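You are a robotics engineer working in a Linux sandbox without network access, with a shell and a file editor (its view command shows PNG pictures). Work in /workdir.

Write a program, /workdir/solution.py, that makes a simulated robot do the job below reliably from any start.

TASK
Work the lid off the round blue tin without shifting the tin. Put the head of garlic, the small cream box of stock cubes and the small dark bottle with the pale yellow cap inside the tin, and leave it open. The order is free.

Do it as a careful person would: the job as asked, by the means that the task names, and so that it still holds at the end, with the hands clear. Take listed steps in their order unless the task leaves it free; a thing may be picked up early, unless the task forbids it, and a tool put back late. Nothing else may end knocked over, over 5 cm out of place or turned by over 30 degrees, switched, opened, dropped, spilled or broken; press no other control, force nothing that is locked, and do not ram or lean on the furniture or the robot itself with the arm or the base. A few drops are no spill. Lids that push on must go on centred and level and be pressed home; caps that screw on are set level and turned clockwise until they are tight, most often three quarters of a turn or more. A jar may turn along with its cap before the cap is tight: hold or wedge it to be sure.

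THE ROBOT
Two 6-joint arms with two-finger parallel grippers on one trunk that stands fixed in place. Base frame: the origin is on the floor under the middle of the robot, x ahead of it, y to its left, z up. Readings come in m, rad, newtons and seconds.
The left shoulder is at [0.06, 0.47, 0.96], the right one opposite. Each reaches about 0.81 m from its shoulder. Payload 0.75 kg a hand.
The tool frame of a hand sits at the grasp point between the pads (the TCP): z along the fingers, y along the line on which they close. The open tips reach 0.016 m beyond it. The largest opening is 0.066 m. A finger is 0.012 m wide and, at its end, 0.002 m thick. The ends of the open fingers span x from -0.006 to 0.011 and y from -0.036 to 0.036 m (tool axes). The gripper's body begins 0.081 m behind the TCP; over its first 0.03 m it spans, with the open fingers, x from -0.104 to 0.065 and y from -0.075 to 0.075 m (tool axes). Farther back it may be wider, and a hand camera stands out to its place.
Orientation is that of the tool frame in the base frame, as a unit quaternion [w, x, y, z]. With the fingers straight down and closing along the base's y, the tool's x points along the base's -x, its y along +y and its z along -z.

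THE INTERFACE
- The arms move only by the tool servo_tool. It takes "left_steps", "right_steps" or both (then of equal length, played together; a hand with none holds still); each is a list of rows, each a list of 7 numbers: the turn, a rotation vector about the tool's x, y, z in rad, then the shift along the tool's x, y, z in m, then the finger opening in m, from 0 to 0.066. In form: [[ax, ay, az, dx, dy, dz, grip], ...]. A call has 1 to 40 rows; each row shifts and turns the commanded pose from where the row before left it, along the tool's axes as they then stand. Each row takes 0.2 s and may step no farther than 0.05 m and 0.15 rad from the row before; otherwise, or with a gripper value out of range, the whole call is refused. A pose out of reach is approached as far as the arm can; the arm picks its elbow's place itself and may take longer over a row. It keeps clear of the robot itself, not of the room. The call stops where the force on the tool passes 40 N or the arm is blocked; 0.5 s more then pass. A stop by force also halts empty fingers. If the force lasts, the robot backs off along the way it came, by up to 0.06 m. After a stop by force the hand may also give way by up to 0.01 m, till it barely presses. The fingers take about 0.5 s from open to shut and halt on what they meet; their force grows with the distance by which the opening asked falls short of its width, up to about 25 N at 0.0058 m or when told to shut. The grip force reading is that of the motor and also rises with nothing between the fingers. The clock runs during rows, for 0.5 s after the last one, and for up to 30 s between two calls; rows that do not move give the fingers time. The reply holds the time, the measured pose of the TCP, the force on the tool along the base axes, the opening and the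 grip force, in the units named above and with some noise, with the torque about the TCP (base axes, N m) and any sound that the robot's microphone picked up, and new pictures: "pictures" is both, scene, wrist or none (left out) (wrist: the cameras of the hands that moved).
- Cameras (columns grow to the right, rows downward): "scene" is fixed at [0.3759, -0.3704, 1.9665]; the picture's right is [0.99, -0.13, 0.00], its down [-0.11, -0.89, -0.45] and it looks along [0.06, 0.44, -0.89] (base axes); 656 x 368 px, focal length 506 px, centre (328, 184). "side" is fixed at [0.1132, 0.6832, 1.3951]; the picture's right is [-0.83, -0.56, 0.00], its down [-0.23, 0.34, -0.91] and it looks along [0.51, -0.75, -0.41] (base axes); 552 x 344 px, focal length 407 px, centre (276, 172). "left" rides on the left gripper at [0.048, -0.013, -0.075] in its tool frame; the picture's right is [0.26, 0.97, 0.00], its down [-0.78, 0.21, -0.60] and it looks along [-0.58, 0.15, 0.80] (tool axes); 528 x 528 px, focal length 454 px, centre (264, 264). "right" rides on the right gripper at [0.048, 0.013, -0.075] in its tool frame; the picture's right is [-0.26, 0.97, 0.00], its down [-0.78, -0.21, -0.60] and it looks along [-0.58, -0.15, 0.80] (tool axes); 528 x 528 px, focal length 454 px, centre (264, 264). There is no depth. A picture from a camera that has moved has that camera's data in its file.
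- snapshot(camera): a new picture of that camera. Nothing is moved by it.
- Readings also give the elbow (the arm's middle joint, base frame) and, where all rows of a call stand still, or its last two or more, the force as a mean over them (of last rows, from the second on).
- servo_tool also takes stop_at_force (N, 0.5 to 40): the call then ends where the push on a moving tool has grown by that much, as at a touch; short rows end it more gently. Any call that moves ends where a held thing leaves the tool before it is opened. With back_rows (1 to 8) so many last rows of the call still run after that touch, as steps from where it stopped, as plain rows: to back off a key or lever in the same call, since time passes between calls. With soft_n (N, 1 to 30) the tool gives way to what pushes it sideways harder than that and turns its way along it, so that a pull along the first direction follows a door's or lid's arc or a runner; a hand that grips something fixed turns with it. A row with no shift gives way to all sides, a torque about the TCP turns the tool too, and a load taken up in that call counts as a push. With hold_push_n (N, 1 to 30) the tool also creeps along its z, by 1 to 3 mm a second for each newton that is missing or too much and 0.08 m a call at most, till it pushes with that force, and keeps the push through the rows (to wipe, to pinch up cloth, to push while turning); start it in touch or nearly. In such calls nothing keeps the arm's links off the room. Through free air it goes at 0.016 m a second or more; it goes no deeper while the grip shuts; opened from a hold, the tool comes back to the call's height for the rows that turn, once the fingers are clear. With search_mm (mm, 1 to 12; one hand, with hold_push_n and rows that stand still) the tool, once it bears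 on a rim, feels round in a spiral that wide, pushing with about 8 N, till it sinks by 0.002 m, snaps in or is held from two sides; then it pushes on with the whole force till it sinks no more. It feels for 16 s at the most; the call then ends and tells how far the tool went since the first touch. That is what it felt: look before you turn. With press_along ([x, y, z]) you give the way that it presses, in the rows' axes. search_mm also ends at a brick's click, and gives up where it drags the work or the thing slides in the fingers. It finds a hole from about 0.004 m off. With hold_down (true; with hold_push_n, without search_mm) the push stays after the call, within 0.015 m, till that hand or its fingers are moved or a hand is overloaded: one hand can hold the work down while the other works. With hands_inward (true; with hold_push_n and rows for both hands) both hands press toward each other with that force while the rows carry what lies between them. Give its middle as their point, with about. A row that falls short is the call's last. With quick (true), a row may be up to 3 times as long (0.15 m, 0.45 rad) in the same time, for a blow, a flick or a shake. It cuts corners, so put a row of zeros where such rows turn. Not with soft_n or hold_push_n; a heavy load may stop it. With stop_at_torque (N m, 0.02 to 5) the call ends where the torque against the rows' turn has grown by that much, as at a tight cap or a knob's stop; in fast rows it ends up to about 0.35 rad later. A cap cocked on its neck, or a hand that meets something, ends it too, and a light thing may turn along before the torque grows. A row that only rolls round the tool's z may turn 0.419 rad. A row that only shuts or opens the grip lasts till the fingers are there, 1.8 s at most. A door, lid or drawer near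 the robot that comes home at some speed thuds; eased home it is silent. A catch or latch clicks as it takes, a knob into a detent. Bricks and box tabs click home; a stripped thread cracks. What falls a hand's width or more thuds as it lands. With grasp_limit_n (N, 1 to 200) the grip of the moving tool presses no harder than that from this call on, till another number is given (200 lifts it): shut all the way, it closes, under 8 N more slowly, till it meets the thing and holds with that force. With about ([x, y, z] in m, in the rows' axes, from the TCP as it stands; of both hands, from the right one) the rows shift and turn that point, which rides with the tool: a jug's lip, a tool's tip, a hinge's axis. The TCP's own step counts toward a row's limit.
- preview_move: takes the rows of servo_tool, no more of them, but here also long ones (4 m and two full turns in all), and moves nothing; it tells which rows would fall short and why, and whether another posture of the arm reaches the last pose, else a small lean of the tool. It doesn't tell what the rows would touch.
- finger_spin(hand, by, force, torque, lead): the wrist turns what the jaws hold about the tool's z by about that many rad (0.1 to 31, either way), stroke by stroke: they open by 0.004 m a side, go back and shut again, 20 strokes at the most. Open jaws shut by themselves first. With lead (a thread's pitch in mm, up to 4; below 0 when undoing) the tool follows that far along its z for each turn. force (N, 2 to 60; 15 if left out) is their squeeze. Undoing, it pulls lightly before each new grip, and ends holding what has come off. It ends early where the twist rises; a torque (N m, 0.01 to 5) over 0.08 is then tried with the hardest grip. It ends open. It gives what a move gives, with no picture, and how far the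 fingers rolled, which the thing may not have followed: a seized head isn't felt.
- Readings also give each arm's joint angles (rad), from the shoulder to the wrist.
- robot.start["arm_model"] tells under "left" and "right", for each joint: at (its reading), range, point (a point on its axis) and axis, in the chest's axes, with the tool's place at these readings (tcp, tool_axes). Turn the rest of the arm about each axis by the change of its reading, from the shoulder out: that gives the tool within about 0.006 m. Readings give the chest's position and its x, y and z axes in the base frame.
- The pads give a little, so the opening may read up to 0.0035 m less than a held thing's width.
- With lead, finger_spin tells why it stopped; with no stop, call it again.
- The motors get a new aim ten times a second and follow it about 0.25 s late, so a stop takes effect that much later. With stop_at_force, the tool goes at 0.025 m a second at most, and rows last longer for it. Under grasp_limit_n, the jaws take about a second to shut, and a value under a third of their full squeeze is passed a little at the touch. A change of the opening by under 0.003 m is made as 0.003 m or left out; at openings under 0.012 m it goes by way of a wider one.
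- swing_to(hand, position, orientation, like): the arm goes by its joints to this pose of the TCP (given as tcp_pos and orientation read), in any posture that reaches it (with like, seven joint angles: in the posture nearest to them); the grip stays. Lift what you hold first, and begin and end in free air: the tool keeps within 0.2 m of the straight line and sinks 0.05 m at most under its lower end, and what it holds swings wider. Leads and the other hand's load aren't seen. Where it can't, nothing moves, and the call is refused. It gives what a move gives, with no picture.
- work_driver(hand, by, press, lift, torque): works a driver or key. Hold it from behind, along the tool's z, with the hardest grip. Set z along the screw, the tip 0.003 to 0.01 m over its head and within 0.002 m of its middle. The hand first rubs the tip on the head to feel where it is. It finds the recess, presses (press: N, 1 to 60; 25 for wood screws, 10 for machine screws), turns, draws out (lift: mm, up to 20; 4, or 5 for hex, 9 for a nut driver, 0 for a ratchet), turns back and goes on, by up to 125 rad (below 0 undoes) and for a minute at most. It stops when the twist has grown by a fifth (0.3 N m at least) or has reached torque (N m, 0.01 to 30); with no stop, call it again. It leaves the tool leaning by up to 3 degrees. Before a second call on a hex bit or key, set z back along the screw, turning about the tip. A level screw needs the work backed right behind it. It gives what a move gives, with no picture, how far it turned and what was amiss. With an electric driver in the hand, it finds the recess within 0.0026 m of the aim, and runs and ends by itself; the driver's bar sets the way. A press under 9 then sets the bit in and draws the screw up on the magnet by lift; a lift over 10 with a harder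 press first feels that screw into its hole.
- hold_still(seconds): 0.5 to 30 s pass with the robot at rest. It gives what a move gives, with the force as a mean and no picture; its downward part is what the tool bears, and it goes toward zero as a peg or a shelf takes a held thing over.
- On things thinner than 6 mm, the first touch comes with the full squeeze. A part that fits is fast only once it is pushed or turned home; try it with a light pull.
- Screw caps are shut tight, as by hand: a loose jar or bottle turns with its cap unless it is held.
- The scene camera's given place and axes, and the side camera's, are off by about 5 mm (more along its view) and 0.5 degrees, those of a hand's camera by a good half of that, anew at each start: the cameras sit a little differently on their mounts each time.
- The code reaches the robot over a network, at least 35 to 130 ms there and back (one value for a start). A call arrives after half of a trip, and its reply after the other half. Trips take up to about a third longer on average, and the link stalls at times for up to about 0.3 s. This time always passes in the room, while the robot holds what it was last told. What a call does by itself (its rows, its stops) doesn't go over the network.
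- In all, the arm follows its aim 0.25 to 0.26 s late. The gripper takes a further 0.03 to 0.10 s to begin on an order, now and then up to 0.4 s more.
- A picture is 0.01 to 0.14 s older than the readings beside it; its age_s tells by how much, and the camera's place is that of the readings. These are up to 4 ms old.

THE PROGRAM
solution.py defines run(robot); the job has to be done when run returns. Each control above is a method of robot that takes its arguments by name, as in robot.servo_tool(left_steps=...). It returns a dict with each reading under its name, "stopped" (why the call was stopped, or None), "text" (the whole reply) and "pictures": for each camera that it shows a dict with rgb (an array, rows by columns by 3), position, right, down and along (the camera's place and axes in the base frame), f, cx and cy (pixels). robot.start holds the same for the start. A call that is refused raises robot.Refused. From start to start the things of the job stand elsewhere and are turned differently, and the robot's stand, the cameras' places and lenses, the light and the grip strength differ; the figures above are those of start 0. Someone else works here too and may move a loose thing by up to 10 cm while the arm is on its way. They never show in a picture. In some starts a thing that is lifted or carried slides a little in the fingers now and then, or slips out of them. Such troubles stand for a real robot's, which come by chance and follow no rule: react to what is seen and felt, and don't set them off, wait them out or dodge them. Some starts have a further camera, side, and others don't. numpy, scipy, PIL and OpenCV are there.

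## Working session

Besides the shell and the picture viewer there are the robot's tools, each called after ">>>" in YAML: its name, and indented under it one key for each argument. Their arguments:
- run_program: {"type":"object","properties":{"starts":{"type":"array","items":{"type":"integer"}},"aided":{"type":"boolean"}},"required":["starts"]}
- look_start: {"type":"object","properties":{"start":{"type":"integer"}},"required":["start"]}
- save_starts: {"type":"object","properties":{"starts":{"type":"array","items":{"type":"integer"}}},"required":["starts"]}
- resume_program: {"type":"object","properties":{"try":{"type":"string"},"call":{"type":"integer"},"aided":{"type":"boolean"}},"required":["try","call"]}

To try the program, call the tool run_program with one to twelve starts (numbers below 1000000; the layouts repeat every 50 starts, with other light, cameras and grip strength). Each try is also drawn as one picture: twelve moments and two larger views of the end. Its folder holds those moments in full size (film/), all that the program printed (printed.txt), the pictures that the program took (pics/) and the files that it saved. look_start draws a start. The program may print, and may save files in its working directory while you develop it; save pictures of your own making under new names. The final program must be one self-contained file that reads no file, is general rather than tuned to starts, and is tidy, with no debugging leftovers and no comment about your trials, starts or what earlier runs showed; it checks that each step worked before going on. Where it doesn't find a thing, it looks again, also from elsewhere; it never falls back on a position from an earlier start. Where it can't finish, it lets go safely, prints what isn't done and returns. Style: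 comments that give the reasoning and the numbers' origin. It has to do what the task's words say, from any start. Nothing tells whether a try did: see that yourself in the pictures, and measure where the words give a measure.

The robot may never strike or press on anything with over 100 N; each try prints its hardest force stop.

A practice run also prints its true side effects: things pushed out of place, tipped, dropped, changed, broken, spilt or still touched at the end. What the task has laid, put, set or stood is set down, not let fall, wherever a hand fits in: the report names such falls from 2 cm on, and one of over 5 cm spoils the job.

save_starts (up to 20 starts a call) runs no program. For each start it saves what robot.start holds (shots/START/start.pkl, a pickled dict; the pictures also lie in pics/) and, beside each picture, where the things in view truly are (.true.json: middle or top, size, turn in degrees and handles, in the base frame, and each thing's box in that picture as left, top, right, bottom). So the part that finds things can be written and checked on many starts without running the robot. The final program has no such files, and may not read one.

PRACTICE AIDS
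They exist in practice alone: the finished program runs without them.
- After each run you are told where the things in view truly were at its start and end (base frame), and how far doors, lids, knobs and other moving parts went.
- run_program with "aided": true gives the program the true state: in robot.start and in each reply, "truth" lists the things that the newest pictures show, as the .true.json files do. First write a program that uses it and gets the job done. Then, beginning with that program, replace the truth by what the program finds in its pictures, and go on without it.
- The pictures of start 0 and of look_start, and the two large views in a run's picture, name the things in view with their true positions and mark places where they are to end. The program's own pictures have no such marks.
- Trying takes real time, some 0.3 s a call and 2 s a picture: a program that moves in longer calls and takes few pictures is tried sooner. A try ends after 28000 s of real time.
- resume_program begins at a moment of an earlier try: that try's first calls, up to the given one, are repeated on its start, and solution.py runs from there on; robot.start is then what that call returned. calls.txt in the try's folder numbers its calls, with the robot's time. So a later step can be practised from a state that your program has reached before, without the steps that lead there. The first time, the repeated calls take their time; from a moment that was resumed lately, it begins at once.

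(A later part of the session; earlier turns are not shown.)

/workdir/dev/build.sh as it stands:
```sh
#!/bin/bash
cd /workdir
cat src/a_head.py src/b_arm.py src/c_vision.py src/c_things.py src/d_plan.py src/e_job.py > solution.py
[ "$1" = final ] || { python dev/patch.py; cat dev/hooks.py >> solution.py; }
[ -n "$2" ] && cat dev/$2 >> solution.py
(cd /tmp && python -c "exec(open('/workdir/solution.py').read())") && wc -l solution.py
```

```bash
cd /workdir && sed -n 1,200p runs/039_start618/dbg.txt | cut -c1-220 | sed -n 1,120p; ls runs/039_start618 runs/039_start618/pics | head -80
```

```text
[7]   go r [ 434.6 -115.4 1124.6] tilt 20 err [ 2.8 -0.2 -3.1] [-1.2 -1.  -0.3] trim [0. 0. 0.] w 0.066
[10]   go r [ 367.7  -42.8 1121.2] tilt 23 err [ 3.   1.2 -5.5] [-1.4 -0.9 -0.3] trim [0. 0. 0.] w 0.066
[12]   go r [ 391.9  -86.6 1135.2] tilt 18 err [ 0.9  2.  -8.2] [-1.4 -0.5 -0.1] trim [0. 0. 0.] w 0.066
[15]   go r [ 270. -520. 1170.] tilt 10 err [2.1 1.1 3.3] [-0.4 -0.9 -0.2] trim [0. 0. 0.] w 0.066
[19]   go l [ 362.2   22.2 1114.1] tilt 26 err [-0.6 -0.2 -5.8] [ 1.6 -0.9 -0.2] trim [0. 0. 0.] w 0.066
[21]   go l [ 435.4   98.1 1117.7] tilt 23 err [-1.2 -0.8 -4.7] [ 1.1 -0.9  0.2] trim [0. 0. 0.] w 0.066
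[23]   go l [ 391.2   66.3 1131.7] tilt 21 err [-1.4 -2.5 -5.6] [ 1.2 -1.1  0. ] trim [0. 0. 0.] w 0.066
[27]   go l [ 270.  520. 1170.] tilt 9 err [-0.5 -0.1  0.8] [ 0.4 -0.7 -0.1] trim [0. 0. 0.] w 0.066
[27] READY [480.6 -12.9 995. ] scene err [-9.4  7.1 -0. ] [(np.float64(0.69), array([ 0.1, -0.3,  0.4, -1.2, -0.4,  3.3]), array([-7.7,  9.6,  0.7])), (np.float64(0.31), array([ 0.9,  0.1,  0.2, -3.6,  2.7,  1.3]), array
[27]   see 9 Box 0.5 [(1.0, [0.6, 4.6]), (0.61, [325.3, -467.7]), (0.42, [462.9, -30.2])]
[27]   see 9 Garlic 0.5 [(1.0, [-2.4, 0.7]), (0.49, [264.6, -5.1]), (0.47, [-40.8, 481.3])]
[27]   see 9 Bottle 0.5 [(0.97, [1.1, 1.2])]
[32]   go l [ 344.2  420.7 1201.6] tilt 6 err [-1.9 -4.5  1. ] [ 0.7 -0.6  0.2] trim [0. 0. 0.] w 0.066
[32] SPOT [ 60. 420. -85.]
[35]   go l [ 459.6   11.1 1054.7] tilt 39 err [-2.2 -2.1  4.8] [ 0.6 -1.4 -0.3] trim [0. 0. 0.] w 0.066
[35]   see 11 Knob 0.03 [(0.87, [-1.8, -0.2])]
[37]   go l [ 479.1  -12.9 1054.4] tilt 38 err [ 0.  -1.1 -9.2] [ 1.5 -0.9 -0.2] trim [0. 0. 0.] w 0.066
[39]   go l [ 479.1  -12.9 1054.4] tilt 39 err [-1.1 -0.5 -1. ] [0.4 0.  0.1] trim [ 0.  -1.1 -9.2] w 0.066
[44]   go l [ 479.1  -12.9 1006.4] tilt 40 err [ 0.7  1.6 10.3] [-0.6 -0.7  0.3] trim [ 0.  -1.1 -9.2] w 0.066
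[45]   grip l 0.0 0.02
[48] HEARD ['heard: pop']
[48]   go l [ 479.2  -11.8 1046.7] tilt 39 err [ 0.3  2.3 -0.1] [ 0.5 -0.   0.4] trim [ 0.  -1.1 -9.2] w 0.02
[49]   go l [ 474.5   -6.3 1091.7] tilt 39 err [ 0.8  2.  -1.9] [0.5 0.  0.5] trim [ 0.  -1.1 -9.2] w 0.02
[53]   go l [ 538.9  407.  1091.7] tilt 39 err [-1.9  0.1  7.8] [-0.3  0.5  0.1] trim [ 0.  -1.1 -9.2] w 0.02
[55]   go l [ 538.9  407.  1015.7] tilt 39 err [-0.4  2.4  9.8] [-0.   0.4  0.4] trim [ 0.  -1.1 -9.2] w 0.02
[56]   go l [538.9 407.  985.7] tilt 39 err [0.4 1.1 8.8] [-0.1  0.5 -0.1] trim [ 0.  -1.1 -9.2] w 0.02
[58]   go l [538.9 407.  985.7] tilt 40 err [-2.9  2.  -1.4] [-0.2 -0.2  0.6] trim [ 0.4 -0.  -0.4] w 0.02
[60]   go l [538.9 407.  985.7] tilt 40 err [ 1.4 -2.5  1.1] [-0.2  0.3 -0.6] trim [-2.4  2.  -1.8] w 0.02
[61]   cr l [538.9 407.  981.7] err [ 1.4 -2.5  1.8]
[62]   cr l [538.9 407.  977.7] err [ 0.9 -2.5  2.1]
[63]   cr l [538.9 407.  973.7] err [ 1.4 -2.5  2. ]
[64]   cr l [538.9 407.  969.7] err [ 1.2 -2.5  1.9]
[65]   cr l [538.9 407.  965.7] err [ 2.  -1.7  1.1]
[66]   cr l [538.9 407.  961.7] err [ 2.5 -1.7  2.2]
[67]   cr l [538.9 407.  957.7] err [ 2.3 -1.6  1.6]
[68]   cr l [538.9 407.  953.7] err [ 1.5 -1.3  1.5]
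[69]   cr l [538.9 407.  949.7] err [ 2.3 -1.4  2.1]
[70]   cr l [538.9 407.  945.7] err [ 3.1 -1.4  5.1]
[70]   cr l [538.9 407.  942. ] err [ 4.3 -1.6  7.9]
[70] DOWN 4.2 ()  w 0.02
[72]   go l [543.1 405.5 949.9] tilt 41 err [-0.1 -1.7  0.6] [-0.2  0.1 -0.7] trim [-2.4  2.  -1.8] w 0.02
[73]   grip l 0.05 0.0502
[75]   go l [ 538.9  407.  1015.7] tilt 40 err [ 1.3 -1.7  3.7] [ 0.2 -0.2 -0.2] trim [-2.4  2.  -1.8] w 0.0502
[78]   go l [ 270.  520. 1170.] tilt 9 err [ 3.5 -3.   2.1] [-0.6 -0.2 -0.6] trim [-2.4  2.  -1.8] w 0.0502
[79]   grip l 0.066 0.066
[79]   tin 12 1.0 [0.4 3.1 0. ] blue 0.0
[79]   see 12 Box 0.5 [(1.0, [0.6, 4.6]), (0.61, [325.2, -467.8]), (0.39, [462.4, -30.6])]
[79]   see 12 Garlic 0.5 [(1.0, [-2.4, 0.6]), (0.5, [265.0, -5.0]), (0.47, [-40.7, 481.3])]
[79]   see 12 Bottle 0.5 [(0.96, [1.2, 1.0])]
[87]   go l [ 269.1  342.8 1190. ] tilt 6 err [ 0.7 -3.5 -0.5] [ 0.  -0.3 -0.2] trim [-2.4  2.  -1.8] w 0.066
[87]   see 13 Box 0.12 [(1.0, [2.2, 0.8]), (0.43, [-54.2, 22.1]), (0.37, [-31.3, 3.6])]
[90]   go l [ 279.2  268.3 1097.5] tilt 5 err [ 0.6 -1.3 -2.2] [ 0.7 -0.1 -0.3] trim [-2.4  2.  -1.8] w 0.066
[90]   see 14 Box 0.12 [(1.0, [0.9, 1.1]), (0.45, [-31.4, 22.3]), (0.39, [-26.9, -9.6])]
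[90] PICK box of stock cubes left cost 0.7 gap 27.0 open 58.0 err [1.6 0.9 0. ]
[95]   go l [ 308.6  236.1 1015.6] tilt 23 err [ 1.5 -2.  -4.4] [ 0.3 -0.5 -0.3] trim [-2.4  2.  -1.8] w 0.066
[95]   see 15 Box 0.02 [(1.0, [0.6, 0.4])]
[96]   grip l 0.057999999999999996 0.058
[98]   go l [348.3 228.8 951.2] tilt 23 err [1.7 4.  1.5] [ 0.5  0.2 -0.1] trim [-1.   0.  -6.2] w 0.058
[101]   go l [348.3 228.8 951.2] tilt 23 err [ 0.2 -1.1  1.2] [ 0.4 -0.2  0.3] trim [ 0.8  4.  -4.7] w 0.058
[104]   grip l 0.0 0.0291
[104] GOT box of stock cubes err [ 1.6 -1.4  0. ] w 0.0291
[106]   go l [ 348.3  228.8 1063.2] tilt 23 err [-1.8 -3.1  0.3] [0.2 0.1 0.2] trim [ 0.8  4.  -4.7] w 0.0291
[108]   go l [ 459.3   12.3 1067.5] tilt 33 err [-2.2 -4.6 -4.4] [ 0.4  0.1 -0.1] trim [ 0.8  4.  -4.7] w 0.0291
[110]   go l [ 459.3   12.3 1067.5] tilt 33 err [-0.1 -2.3 -4. ] [0.6 0.1 0.1] trim [-1.4 -0.6 -9.1] w 0.0291
[111]   go l [ 459.3   12.3 1044.5] tilt 32 err [-0.2 -0.5  2.5] [-0.  -0.1  0.2] trim [-1.4 -0.6 -9.1] w 0.0291
[112]   go l [ 459.3   12.3 1019.5] tilt 27 err [ 0.3  2.5 -3.9] [0.8 0.4 0. ] trim [-1.4 -0.6 -9.1] w 0.0291
[113]   go l [459.3  12.3 999.5] tilt 24 err [2.6 1.8 0.5] [ 0.4 -0.   0.1] trim [-1.4 -0.6 -9.1] w 0.0291
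[115]   go l [459.3  12.3 999.5] tilt 25 err [-1.4 -0.3  0.5] [0.1 0.  0.1] trim [ 1.2  1.1 -8.5] w 0.0291
[116]   cr l [459.3  12.3 995.4] err [-1.8 -0.3  1.9]
[116]   cr l [459.3  12.3 991.4] err [-1.9  0.3 -1. ]
[118]   cr l [459.3  12.3 987.4] err [-1.8  0.2 -4.8]
[120]   cr l [459.3  12.3 979.5] err [-2.3 -0.9 -4.7]
[121]   cr l [459.3  12.3 971.5] err [-2.  -1.5 -5.6]
[122]   cr l [459.3  12.3 963.5] err [ -2.5  -0.6 -10. ]
[122] DOWN -6.0 (0.0,) ('foot', np.float64(1.0), 'tilt', 1) w 0.0291
[123]   go l [456.8  11.6 953.5] tilt 22 err [-0.4  0.2 -0.1] [-0.1  0.1  0.1] trim [ 1.2  1.1 -8.5] w 0.0291
[124]   grip l 0.041999999999999996 0.0421
[127]   go l [ 459.3   12.3 1067.5] tilt 33 err [-0.3 -1.6  1.4] [ 0.3 -0.1 -0.2] trim [ 1.2  1.1 -8.5] w 0.0421
[127] PUT box of stock cubes [-21.2  25.3 -56. ]
[128]   grip l 0.066 0.066
[130]   go l [ 377.2   77.8 1120.5] tilt 20 err [-2.1 -1.7  0.9] [ 0.4 -0.5  0. ] trim [ 1.2  1.1 -8.5] w 0.066
[130]   see 17 Box 0.075 [(0.96, [-0.8, 1.0]), (0.56, [1.7, 28.8]), (0.38, [-25.0, -0.4])]
[130] INSIDE box of stock cubes 0.96 true-planned [-2.8  0.7 -0. ] tilt 0
[133]   go l [ 270.  520. 1170.] tilt 8 err [-5.3 -1.9 10. ] [-1.  -0.  -0.2] trim [ 1.2  1.1 -8.5] w 0.066
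[133]   tin 18 1.0 [0.7 3.  0. ] blue 0.0
[133]   see 18 Garlic 0.5 [(1.0, [-2.5, 0.7]), (0.49, [264.7, -5.1]), (0.4, [-110.9, -110.0])]
[133]   see 18 Bottle 0.5 [(0.97, [1.3, 1.1])]
[140]   go r [ 305.5 -338.8 1190. ] tilt 5 err [ 1.6  0.3 -1.2] [-0.9 -0.6 -0.2] trim [0. 0. 0.] w 0.066
[140]   see 19 Garlic 0.12 [(0.9, [-1.7, -0.6]), (0.37, [-123.4, 0.2]), (0.29, [-122.1, -26.4])]
[141]   go r [ 323.9 -269.5 1095.5] tilt 6 err [ 0.7 -1.8 -2.1] [-1.4 -0.7 -0.2] trim [0. 0. 0.] w 0.066
[141]   see 20 Garlic 0.12 [(0.92, [-1.8, -0.6]), (0.18, [-81.7, 49.9]), (0.16, [-80.7, 10.4])]
[141] PICK head of garlic right cost 0.9 gap 12.0 open 66.0 err [-1.7 -0.6  0. ]
[146]   go r [ 359.2 -265.   996.4] tilt 29 err [ 4.  -1.8  0.8] [-1.1 -0.6 -0.3] trim [0. 0. 0.] w 0.066
[146]   see 21 Garlic 0.02 [(0.78, [-3.3, -2.8])]
[147]   grip r 0.066 0.066
[150]   go r [ 398.1 -240.8  936.3] tilt 29 err [-0.2 -2.1 -1.2] [ 0.  -0.1 -0.1] trim [ 4.  -1.8  0.8] w 0.066
[152]   grip r 0.0 0.0442
[152] GOT head of garlic err [-4.9  1.4  0. ] w 0.0442
[154]   go r [ 398.1 -240.8 1048.3] tilt 29 err [-2.6  0.  -0.6] [ 0.2 -0.5 -0.3] trim [ 4.  -1.8  0.8] w 0.0442
[156]   go r [ 458.6  -50.9 1054.5] tilt 19 err [ 0.9 -0.2 -6.7] [-0.1 -0.1 -0.1] trim [ 4.  -1.8  0.8] w 0.0442
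[157]   go r [ 458.6  -50.9 1054.5] tilt 19 err [-0.6  1.5 -1.7] [-0.2 -0.   0.2] trim [ 4.9 -2.  -5.9] w 0.0442
[158]   go r [ 458.6  -50.9 1031.5] tilt 17 err [-0.9  1.5 -2.8] [-0.3  0.1  0.3] trim [ 4.9 -2.  -5.9] w 0.0442
[160]   go r [ 458.6  -50.9 1006.5] tilt 14 err [ 0.4 -0.5  0.7] [ 0.1 -0.1 -0.1] trim [ 4.9 -2.  -5.9] w 0.0442
[161]   go r [458.6 -50.9 986.5] tilt 11 err [ 0.7 -1.8 -0.7] [ 0.2 -0.2 -0.1] trim [ 4.9 -2.  -5.9] w 0.0442
[162]   cr r [458.6 -50.9 982.4] err [-0.  -2.4 -3.5]
[163]   cr r [458.6 -50.9 974.4] err [-0.3 -3.  -2.4]
[164]   cr r [458.6 -50.9 966.5] err [-0.3 -2.8 -6.2]
[165]   cr r [458.6 -50.9 954.5] err [-0.6 -1.8 -5.8]
[166]   cr r [458.6 -50.9 946.5] err [-0.6 -1.8 -6.4]
[166] DOWN -6.4 (0.0,) ('foot', np.float64(-6.0), 'tilt', 22) w 0.0442
[167]   go r [458.  -52.7 940.1] tilt 9 err [ 0.7 -0.7  0.4] [ 0.3 -0.3  0. ] trim [ 4.9 -2.  -5.9] w 0.0442
[168]   grip r 0.057 0.0569
[171]   go r [ 458.6  -50.9 1054.5] tilt 19 err [-2.4 -0.3  2. ] [ 0.1 -0.1 -0.2] trim [ 4.9 -2.  -5.9] w 0.0572
[171] PUT head of garlic [-22.  -38.1 -58. ]
[172]   grip r 0.066 0.066
[174]   go r [ 383.6  -88.2 1132.1] tilt 14 err [-1.8  2.1 -3.1] [-0.4 -0.1  0.1] trim [ 4.9 -2.  -5.9] w 0.066
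[174]   see 23 Garlic 0.075 [(0.91, [0.2, -2.7]), (0.46, [-38.6, 35.4]), (0.38, [34.5, 74.3])]
[174] INSIDE head of garlic 0.91 true-planned [ 1.  -5.9  0. ] tilt 26
[177]   go r [ 270. -520. 1170.] tilt 9 err [-7.6  2.7  8.3] [ 1.3 -0.4  0.1] trim [ 4.9 -2.  -5.9] w 0.066
[177]   tin 24 1.0 [-2.2 -5.5  0. ] blue 0.0
runs/039_start618:
calls.txt
dbg.txt
film
film.png
log.pkl
moves.pkl
pics
printed.txt
solution.py

runs/039_start618/pics:
000_left.json
000_left.png
000_right.json
000_right.png
000_scene.json
000_scene.png
000_side.json
000_side.png
003_scene.json
003_scene.png
005_right.json
005_right.png
008_right.json
008_right.png
010_right.json
010_right.png
014_left.json
014_left.png
017_left.json
017_left.png
019_left.json
019_left.png
022_scene.json
022_scene.png
023_scene.json
023_scene.png
024_scene.json
024_scene.png
027_left.json
027_left.png
029_left.json
029_left.png
065_scene.json
065_scene.png
068_left.json
068_left.png
070_left.json
070_left.png
073_left.json
073_left.png
095_left.json
095_left.png
102_left.json
102_left.png
104_scene.json
104_scene.png
106_right.json
106_right.png
109_right.json
109_right.png
111_right.json
111_right.png
129_right.json
129_right.png
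135_right.json
135_right.png
138_scene.json
138_scene.png
140_left.json
140_left.png
142_left.json
142_left.png
144_left.json
144_left.png
170_left.json
170_left.png
177_left.json
177_left.png
```

```bash
cd /workdir && cat src/d_plan.py
```

```text
# ------------------------------------------------------------------------------- the planning

def along(corners, spacing):
    """Points along a line through the corners."""
    corners = np.asarray(corners, float)
    return np.vstack([np.linspace(a, b, int(np.linalg.norm(b - a) / spacing) + 2)[:-1]
                      for a, b in zip(corners, corners[1:])] + [corners[-1:]])


# The edges of one half of the hand that can come near something, in tool axes: from the
# gripper's given sizes and from its pictures. The finger's are those of shut jaws.
FINGER_EDGES = np.vstack([
    along([[0.009, 0.003, 0.016], [0.019, 0.019, -0.035], [0.028, 0.019, -0.06]], 0.009),
    along([[-0.003, 0.003, 0.016], [-0.019, 0.019, -0.035], [-0.03, 0.019, -0.06]], 0.012),
    along([[0.009, 0.0, 0.016], [0.028, 0.0, -0.058]], 0.009)])
BODY_EDGES = np.vstack([
    along([[0.03, 0.0, -0.075], [0.03, 0.075, -0.075], [-0.03, 0.075, -0.075]], 0.015),
    along([[0.04, 0.025, -0.073], [0.065, 0.025, -0.078], [0.065, 0.008, -0.078]], 0.012),
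    along([[0.065, 0.02, -0.095], [0.065, 0.02, -0.14], [0.04, 0.02, -0.22]], 0.025),
    along([[-0.05, 0.03, -0.085], [-0.11, 0.03, -0.095], [-0.11, 0.03, -0.14]], 0.02)])
# A load is carried this far above what it passes, as it may slide by 2 cm in the fingers.
HEADROOM = 0.027
HOPELESS = 40.0


def hand_points(opening):
    half = np.vstack([FINGER_EDGES + [0, opening / 2, 0], BODY_EDGES])
    return np.vstack([half, half * [1, -1, 1]])


class Solid:
    """Something that stands on the counter: a rounded rectangle up to a height. A hollow one
    is a wall 24 mm thick, so that a hand which cuts through it has points well inside it."""

    def __init__(self, centre, radius, top, half=(0.0, 0.0), heading=0.0, hollow=False):
        self.centre, self.radius, self.top = np.asarray(centre)[:2], radius, top
        self.half, self.heading, self.hollow = half, heading, hollow

    def distance(self, points):
        x, y = points[..., 0] - self.centre[0], points[..., 1] - self.centre[1]
        within = 0.0
        if any(self.half):
            cos, sin, _ = level(self.heading)
            x, y = (np.abs(cos * x + sin * y) - self.half[0],
                    np.abs(cos * y - sin * x) - self.half[1])
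            x, y, within = np.maximum(x, 0), np.maximum(y, 0), np.minimum(np.maximum(x, y), 0)
        side, above = np.sqrt(x * x + y * y) + within - self.radius, points[..., 2] - self.top
        if self.hollow:
            side = np.abs(side + 0.012) - 0.012
        return np.where((side > 0) & (above > 0), np.sqrt(side * side + above * above),
                        np.maximum(side, above))


def carried(points, pos, axes):
    """Where points given in tool axes lie, for each of an array of poses."""
    return pos[..., None, :] + points @ np.swapaxes(axes, -1, -2)


def room(points, solids):
    """The least distance to any solid, for each entry along the first axis."""
    points = points.reshape(len(points), -1, 3)
    return np.min([solid.distance(points).min(axis=1) for solid in solids], axis=0)


def tightness(gap):
    """What a gap costs. Poses are good to about 3 mm, so the cost rises steeply below 1 cm."""
    return (np.exp(np.minimum((0.008 - gap) / 0.004, 12))
            + 0.5 * np.exp(-np.maximum(gap, 0) / 0.02))


def poses_of(way, k):
    return list(zip(way[0][k], way[1][k]))


class Planner:
    """Weighs ways to bring one thing into the tin. A way that would touch something, or that
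    leaves the arm's reach, costs more than HOPELESS."""

    def __init__(self, thing, tin, solids, shunned):
        self.thing, self.tin, self.shunned = thing, tin, shunned
        self.outside = solids + [Solid(tin, TIN_RADIUS, RIM)]
        self.inside = [solid for solid in solids if apart(solid.centre, tin) < TIN_RADIUS
                       or solid.top > RIM] + [Solid(tin, TIN_RADIUS + 0.022, RIM, hollow=True)]
        line = np.linspace(thing.pos, tin, 20)
        passed = [solid.top for solid in self.outside if solid.distance(line).min() < 0.07]
        self.rise = max(passed) + HEADROOM - COUNTER

    def whole_move(self, arms):
        """The pick that is cheapest together with the put that it leads to, or None."""
        picks = []
        for choices in itertools.product(STRETCHES, self.thing.openings, self.thing.depths):
            (stretch, opening, depth), tolls = zip(*choices)
            for arm, tilt in itertools.product(arms, self.thing.tilts):
                picks += self.pick(arm, stretch, tilt, depth, opening, sum(tolls))
        best, limit, tried = None, HOPELESS, set()
        for pick in sorted(picks, key=lambda pick: pick.cost):
            grasp = pick.arm.side, pick.poses[-1][0].round(4).tobytes()
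            put = grasp not in tried and self.put(pick.arm, pick.poses[-1], limit - pick.cost)
            tried.add(grasp)
            if put:
                best, limit = pick, pick.cost + put.cost
        return best

    def pick(self, arm, stretch, tilt, depth, opening, toll):
        """The best way down to the thing and up with it for one tilt of the hand, if any."""
        thing, reach = self.thing, Reach(arm, stretch)
        pos, axes, cost = thing.grasps(reach, tilt, depth)
        fine = reach.covers(pos, axes) & reach.covers(pos + 0.012 * UP, axes)
        if not fine.any():
            return []
        pos, axes, cost = pos[fine, None], axes[fine, None], cost[fine]
        # The way in starts 7.5 cm back, where the camera has the whole thing in view.
        back = axes @ [0.012, 0.0, -0.075] * [[1.0], [0.4], [0.0]] + np.outer([0, 0.008, 0], UP)
        down = reach.pull_in(pos + back, axes)
        over = reach.pull_in(down[0][:, :1] + np.outer([0.05, 0.0], UP), down[1][:, :1])
        up = reach.pull_in(pos + np.outer([0, 0.012, 0.03, 0.06, 0.09, self.rise], UP), axes)
        hand = np.concatenate([carried(hand_points(OPEN), *over),
                               carried(hand_points(opening), *down),
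                               carried(hand_points(thing.width), *up)], axis=1)
        load = thing.pos + thing.hull @ about(2, thing.heading).T + (up[0] - pos)[:, 2:, None]
        gap = np.minimum(room(hand, self.outside), hand[..., 2].min(axis=(1, 2)) - COUNTER + 0.004)
        # The jars and the cooker at the back are not known one by one. So no part of the hand
        # should get much farther back than the thing itself.
        behind = np.maximum(hand[..., 0].max(axis=(1, 2)) - thing.pos[0] - 0.03, 0)
        cost = (cost + toll + tightness(gap) + tightness(room(load, self.outside) + 0.008)
                + thing.crowding * behind + HOPELESS * ~reach.covers(*down).all(axis=1))
        k = np.argmin(cost)
        return [SimpleNamespace(arm=arm, poses=poses_of(down, k), lift=poses_of(up, k)[1:],
                                opening=opening, cost=cost[k])]

    def targets(self, arm):
        """Where the arm may set the thing down: spots, their costs, and what stands round them."""
        thing, tin = self.thing, self.tin
        radius, angle = grid(np.arange(0.0, 0.06, 0.011), np.radians(np.arange(-120, 121, 15)))
        spots = at_height(tin, TIN_FLOOR) + about(2, thing.slot + angle)[..., 0] * radius[:, None]
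        yield spots, thing.slot_cost * apart(spots, tin + 0.05 * level(thing.slot)), self.inside
        # In a far tin the hand leans too much to get down behind the wall. So it may leave the
        # thing for the nearer hand, 5 cm clear of the tin and no nearer to the counter's edge.
        side = np.sign(SHOULDER[arm.side][1])
        beside = at_height(tin, COUNTER) + [-0.09, 0.15 * side, 0.0]
        if side * tin[1] < 0 and apart(beside, thing.pos) > 0.04:
            yield beside[None], np.array([thing.detour]), self.outside

    def put(self, arm, grasp, limit=HOPELESS):
        """The best way down for a hand that shut in the pose grasp; None if it costs more than
        limit."""
        best = None
        for spots, costs, solids in self.targets(arm):
            for stretch, toll in STRETCHES:
                put = toll + costs.min() < limit and self.put_within(
                    Reach(arm, stretch), grasp, spots, toll + costs, solids, limit)
                if put and put.cost < limit:
                    best, limit = put, put.cost
        return best

    def put_within(self, reach, grasp, spots, costs, solids, limit):
        thing, floor = self.thing, spots[0, 2]
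        middle, body = thing.held(*grasp)
        which, aside, tip, hover = grid(range(len(spots)), thing.asides, range(len(thing.tips)),
                                        thing.hovers)
        resting = thing.resting(grasp[1])
        facing = np.arctan2(-resting[0, 1], resting[1, 1])
        tipped = about(1, -np.asarray(thing.tips)) @ about(2, -facing) @ resting
        spot = spots[which]
        spot[:, 2] += hover - (tipped[:, 2] @ (body - middle).T).min(axis=1)[tip]
        # 2 cm already count as a fall, so letting go above the floor gets dear before that.
        cost = (costs[which] + thing.tip_cost * np.abs(thing.tips)[tip] + 0.5 * aside ** 2
                + 150 * hover + 700 * np.maximum(hover - 0.015, 0)
                + sum(6 * ramp(apart(spot, place), 0.025, 0.0) for place in self.shunned))
        spot, aside, tip, hover, cost = (v[cost < limit] for v in (spot, aside, tip, hover, cost))
        heading = reach.heading(spot) + aside
        axes = about(2, heading) @ tipped[tip]
        pos = spot - axes @ middle
        keep = np.flatnonzero(reach.covers(pos + 0.015 * UP, axes))
        if not len(keep):
            return None
        # Only the places with most room at the bottom are worth checking all the way down.
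        hand = hand_points(thing.release)
        for thinned, count in ((7, 600), (1, 60)):
            first = cost[keep] + sum(
                tightness(room(carried(points[::thinned], pos[keep], axes[keep]), solids))
                for points in (hand, body))
            keep = keep[np.argsort(first)[:count]]
        rises = np.outer([self.rise + COUNTER - floor, 0.085, 0.06, 0.04, 0.02, 0.0], UP)
        way = reach.lean(pos[keep, None] + rises, axes[keep, None])
        gaps = [room(carried(points, *way), solids) for points in (hand, body)]
        cost = (cost[keep] + tightness(gaps[0]) + tightness(gaps[1])
                + HOPELESS * ~reach.covers(*way).all(axis=1))
        k = np.argmin(cost)
        end = type(thing)(at_height(spot[keep[k]], floor + thing.height),
                          thing.heading + heading[keep[k]] - facing)
        return SimpleNamespace(poses=poses_of(way, k), hover=hover[keep[k]], end=end, cost=cost[k])
```

```bash
cd /workdir && python - <<'E'
from PIL import Image
fs=['104_scene','138_scene']
ims=[Image.open(f'runs/039_start618/pics/{f}.png') for f in fs]
a=Image.open('runs/039_start618/pics/135_right.png'); b=Image.open('runs/039_start618/pics/129_right.png')
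W=Image.new('RGB',(1312,368+528))
W.paste(ims[0],(0,0));W.paste(ims[1],(656,0));W.paste(b,(0,368));W.paste(a,(656,368))
W.save('dev/m.png')
E
cat src/a_head.py; sed -n 1,140p src/c_things.py
```

```text
"""Open the round blue tin and put the garlic, the stock cubes and the small bottle into it."""

import itertools
from collections import Counter
from types import SimpleNamespace

import cv2
import numpy as np
from scipy.optimize import least_squares
from scipy.spatial.transform import Rotation

# Sizes in metres, measured on the counter and on the things themselves.
COUNTER = 0.91
TIN_RADIUS, RIM, TIN_FLOOR = 0.098, 0.995, 0.914
LID_RADIUS, LID_TOP, LID_SKIRT = 0.1003, 0.995, 0.014
KNOB_HEIGHT = 0.015
OPEN = 0.066
UP = np.array([0.0, 0.0, 1.0])


class Trouble(Exception):
    """A step did not work; the text says what was seen or felt."""


def turn(vector):
    """The rotation matrix of a rotation vector, or of each in an array of them."""
    vector = np.array(vector, float)
    return Rotation.from_rotvec(vector.reshape(-1, 3)).as_matrix().reshape(vector.shape + (3,))


def turn_between(a, b):
    """The rotation vector, in base axes, that takes orientation a to b."""
    return Rotation.from_matrix(b @ a.T).as_rotvec()


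def about(axis, angle):
    """Turns about a base axis (0, 1, 2 for x, y, z) by one angle or by an array of them."""
    matrix = np.zeros(np.shape(angle) + (3, 3))
    i, j = (axis + 1) % 3, (axis + 2) % 3
    matrix[..., axis, axis] = 1
    matrix[..., i, i] = matrix[..., j, j] = np.cos(angle)
    matrix[..., j, i] = np.sin(angle)
    matrix[..., i, j] = -matrix[..., j, i]
    return matrix


def tool_axes(heading, tilt, roll=0.0):
    """Fingers down but swung forward by tilt toward heading; unrolled, the camera is behind."""
    return about(2, heading) @ about(1, np.pi - tilt) @ about(2, roll)


def level(angle):
    return np.array([np.cos(angle), np.sin(angle), 0.0])


def at_height(point, z):
    return np.array([point[0], point[1], z])


def apart(a, b):
    """Distance as seen from above."""
    return np.linalg.norm(np.asarray(a)[..., :2] - np.asarray(b)[..., :2], axis=-1)


def ramp(x, low, high):
    return np.clip((x - low) / (high - low), 0.0, 1.0)


def grid(*values):
    """All combinations of the values, as one flat array for each."""
    return [v.ravel() for v in np.meshgrid(*values, indexing="ij")]


# -------------------------------------------------------------------------------- the things

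def placed(points, pos, heading):
    """Where points of a body lie, for each of an array of places and headings."""
    return pos[:, None] + np.asarray(points) @ np.swapaxes(about(2, heading), 1, 2)


def coloured(view, points, yellow, red, leeway):
    """Whether the points are well lit and have these tints, give or take a camera's cast."""
    off = np.abs(view.at(view.yellow, points) - yellow) + np.abs(view.at(view.red, points) - red)
    return share(off, leeway + 0.15, leeway) * share(view.at(view.light, points), -1.1, -0.7)


def on_counter(view, ring):
    """1 where most of the ring is beige counter, down to 0.5 where none of it is."""
    beige = np.minimum(view.at(view.warm, ring), 0.2 * view.at(view.light, ring) + 0.25)
    return 0.5 + 0.5 * ramp(share(beige, 0.02, 0.1), 0.2, 0.7)


def pale_cap(view, centres):
    """Whether there is a blob of the cap's size that is a lighter yellow than all round it."""
    inner, outer = view.halo(centres, 0.0075), view.halo(centres, 0.015)
    paleness = view.light + 1.5 * np.minimum(view.yellow, 0.4) - 2 * np.abs(view.red - 0.07)
    return (share(view.at(paleness, inner) - view.at(paleness, outer), 0.05, 0.3)
            * coloured(view, inner, 0.25, 0.07, 0.33))


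class Thing:
    """A thing in one of the ways that it can rest: how it looks, and how it is taken.

    match() scores places from 0 to 1 by comparing the picture just inside and just outside the
    outline that the thing would have there. grasps() lists poses of the hand with their costs.
    Its colours are those of the pictures, in the logarithms of View.
    """

    period = 0.0                        # the turn after which it looks the same; 0 if round
    doubt = 0.0                         # taken off the score of a way to rest that is unusual
    depths = ((0.0, 0.0),)              # how much deeper the fingers may go, each with its cost
    tips, tip_cost = (0.0,), 0.0        # how far it may be tipped when set down (rad)
    asides = np.arange(-0.4, 0.41, 0.2)  # how far the hand may be turned in the tin (rad)
    hovers = (0.0,)                     # how far short of the floor, where the hand won't fit
    slot_cost, crowding = 15.0, 10.0    # costs a metre: off its slot, and toward the jars
    detour = np.inf                     # what it costs to hand it on to the other arm

    def __init__(self, pos, heading=0.0, score=0.0, error=None):
        self.pos, self.heading, self.score = np.array(pos, float), heading, score
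        self.error = error      # the covariance of its place as seen from above

    def misfit(self, seen):
        """How many standard deviations a sighting is off; endless for another shape or turn."""
        twist = (seen.heading - self.heading) % self.period if self.period else 0.0
        if type(seen) is not type(self) or min(twist, self.period - twist) > 0.2:
            return np.inf
        off = (seen.pos - self.pos)[:2]
        return np.sqrt(off @ np.linalg.solve(self.error + seen.error, off))

    def merge(self, seen):
        """Take a sighting in, each with the weight that its error gives it."""
        gain = self.error @ np.linalg.inv(self.error + seen.error)
        self.pos[:2] += gain @ (seen.pos - self.pos)[:2]
        self.heading, self.error = seen.heading, self.error - gain @ self.error

    def solid(self):
        return Solid(self.pos, self.radius, self.pos[2] + self.height)

    def held(self, pos, axes):
        """Its middle and its hull in the axes of a hand that shuts on it; the jaws centre it."""
        middle = ((self.pos - pos) @ axes) * [1, 0, 1]
        return middle, middle + self.hull @ about(2, self.heading).T @ axes

    def resting(self, axes):
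        """The best axes to set it down with, for a hand that took it with these."""
        return axes


class Knob(Thing):
    """The lid's chrome knob. The lid's top is what it stands on."""

    height, width, squeeze, release = KNOB_HEIGHT, 0.020, 200, 0.05
    hold = np.array([0.002, 0.0, 0.004])    # its place between the pads, in tool axes

    @classmethod
    def match(cls, view, pos, heading, inside):
        """A spot that is less blue than the lid all round it."""
        inner, outer = (view.halo(pos + 0.002 * UP, radius) for radius in (0.006, 0.014))
        return share(view.at(view.yellow, inner) - view.at(view.yellow, outer), 0.1, 0.35)


class Garlic(Thing):
    height, radius, width, squeeze, release = 0.023, 0.025, 0.046, 14, 0.057
    hull = rings([(0.01, -0.023), (0.02, -0.016), (0.024, -0.004), (0.02, 0.009),
                  (0.004, 0.023)], 10)
    openings, depths = ((OPEN, 0.0),), ((0.004, 0.0), (0.0, 1.0))
    slot, tilts = np.radians(240), np.r_[0.2:0.95:0.1, 0.97, 1.03]
    tips, tip_cost = np.arange(0.1, -0.66, -0.05), 1.0
    hovers = 0.0, 0.005, 0.01, 0.015, 0.025, 0.035
    detour = 5.0    # about as much as letting go 1.5 cm above the floor in a tight spot

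    @classmethod
    def match(cls, view, pos, heading, inside):
        """A plain pinkish ball: less yellow than the counter, redder and lighter than the tin."""
        core, inner, outer = (view.halo(pos, r) for r in (0.008, 0.0175, 0.028))

        def fall(image, a=inner, b=outer):
            return view.at(image, a) - view.at(image, b)

        if inside:
            edge = 0.5 * fall(view.red) + 0.2 * np.clip(fall(view.light), -0.3, 0.3)
        else:
            edge = 0.25 * np.clip(fall(view.light), 0.0, 0.2) - fall(view.yellow)
        uneven = np.abs(fall(view.warm, core, inner)) + 0.12 * np.abs(fall(view.light, core, inner))
        score = share(edge, 0.015, 0.07) * share(uneven, 0.13, 0.055)
        score *= coloured(view, core, 0.02, 0.05, 0.15)
        return score if inside else score * on_counter(view, view.halo(pos, 0.042))

    def grasps(self, reach, tilt, depth):
        """Round its widest part, from any side. Tilted far, the camera sees it almost level."""
        aside, roll = grid(np.arange(-0.9, 0.91, 0.15), np.arange(-1.2, 1.21, 0.4))
        axes = tool_axes(reach.heading(self.pos) + aside, tilt, roll)
        pos = self.pos - 0.002 * UP - axes @ [0.002, 0, 0.009 - depth]
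        return pos, axes, 0.5 * aside ** 2 + roll ** 2 + 0.7 * ramp(tilt, 0.6, 1.0)


class Bar(Thing):
    """A thing that is longer than it is wide, and is taken across from above."""

    tilts, sways = np.arange(0.0, 0.85, 0.1), np.arange(-0.4, 0.41, 0.05)
    tips, tip_cost = (0.0, -0.07, 0.07, -0.14, 0.14), 7.0
    hovers = 0.0, 0.005, 0.01, 0.015, 0.025

    def __init_subclass__(cls):
        cls.half = np.array(cls.half)
        cls.width, cls.height = 2 * cls.half[1], cls.half[2]
        if "hull" not in vars(cls):
            cls.hull = np.array(grid([-1, -0.5, 0, 0.5, 1], [-1, 1], [-1, 0, 1])).T * cls.half
        # The jaws open less, at a cost, where a finger has to get in beside the tin.
        cls.openings = [(min(cls.width + spare, OPEN), cost)
                        for spare, cost in ((0.028, 0.0), (0.018, 1.0), (0.012, 3.0))]
        cls.release = min(cls.width + 0.012, OPEN)
```

View /workdir/dev/m.png

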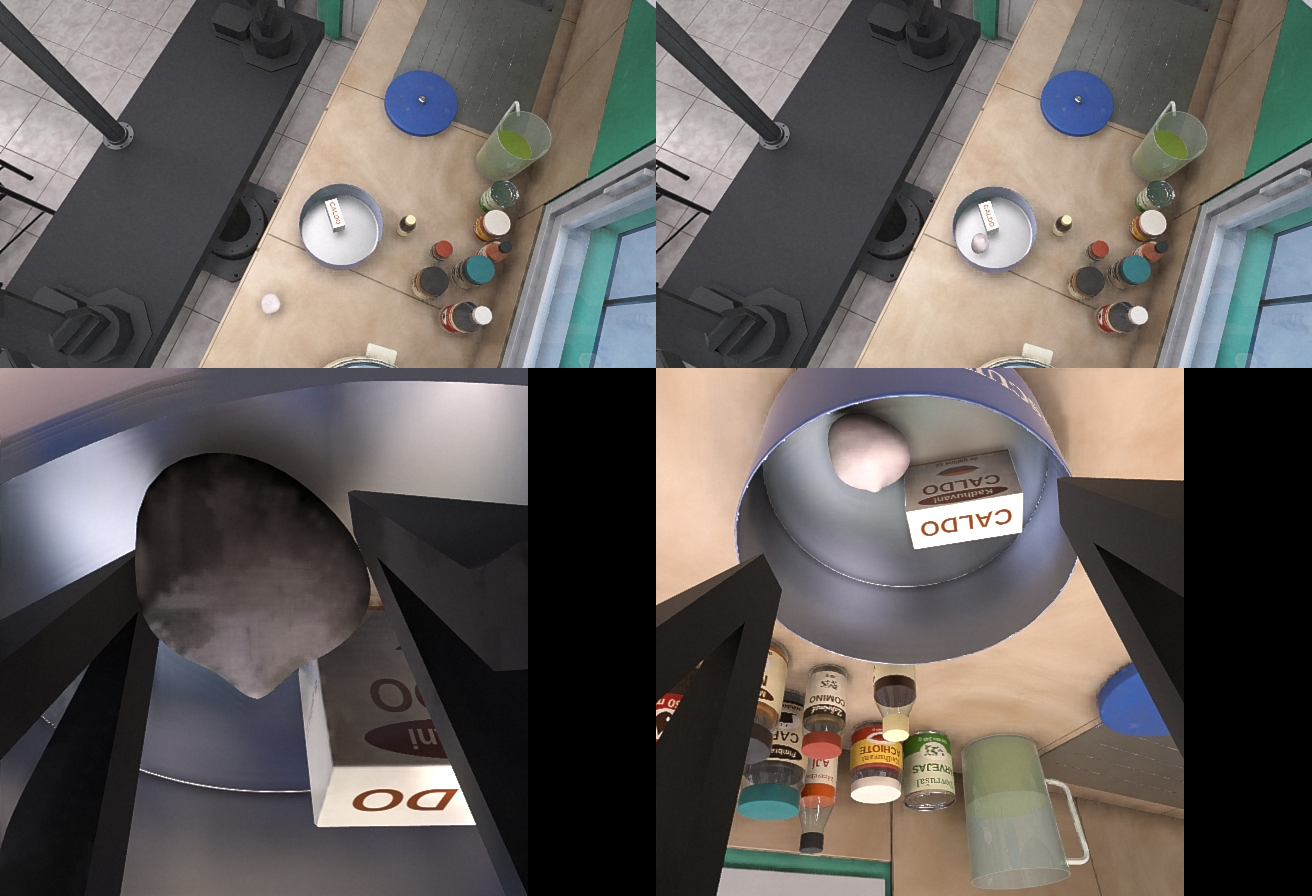

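```bash
cd /workdir && dev/build.sh final && grep -n "truth\|open(\|pickle\|dbg\|start [0-9]" solution.py; awk 'length>100' solution.py | wc -l; python -m pyflakes solution.py 2>&1 | head; md5sum solution.py; cp solution.py dev/old/solution_040.py
```

```text
1666 solution.py
0
python3.13: No module named pyflakes
bb43424fec944030f54c4991279faa19  solution.py
```

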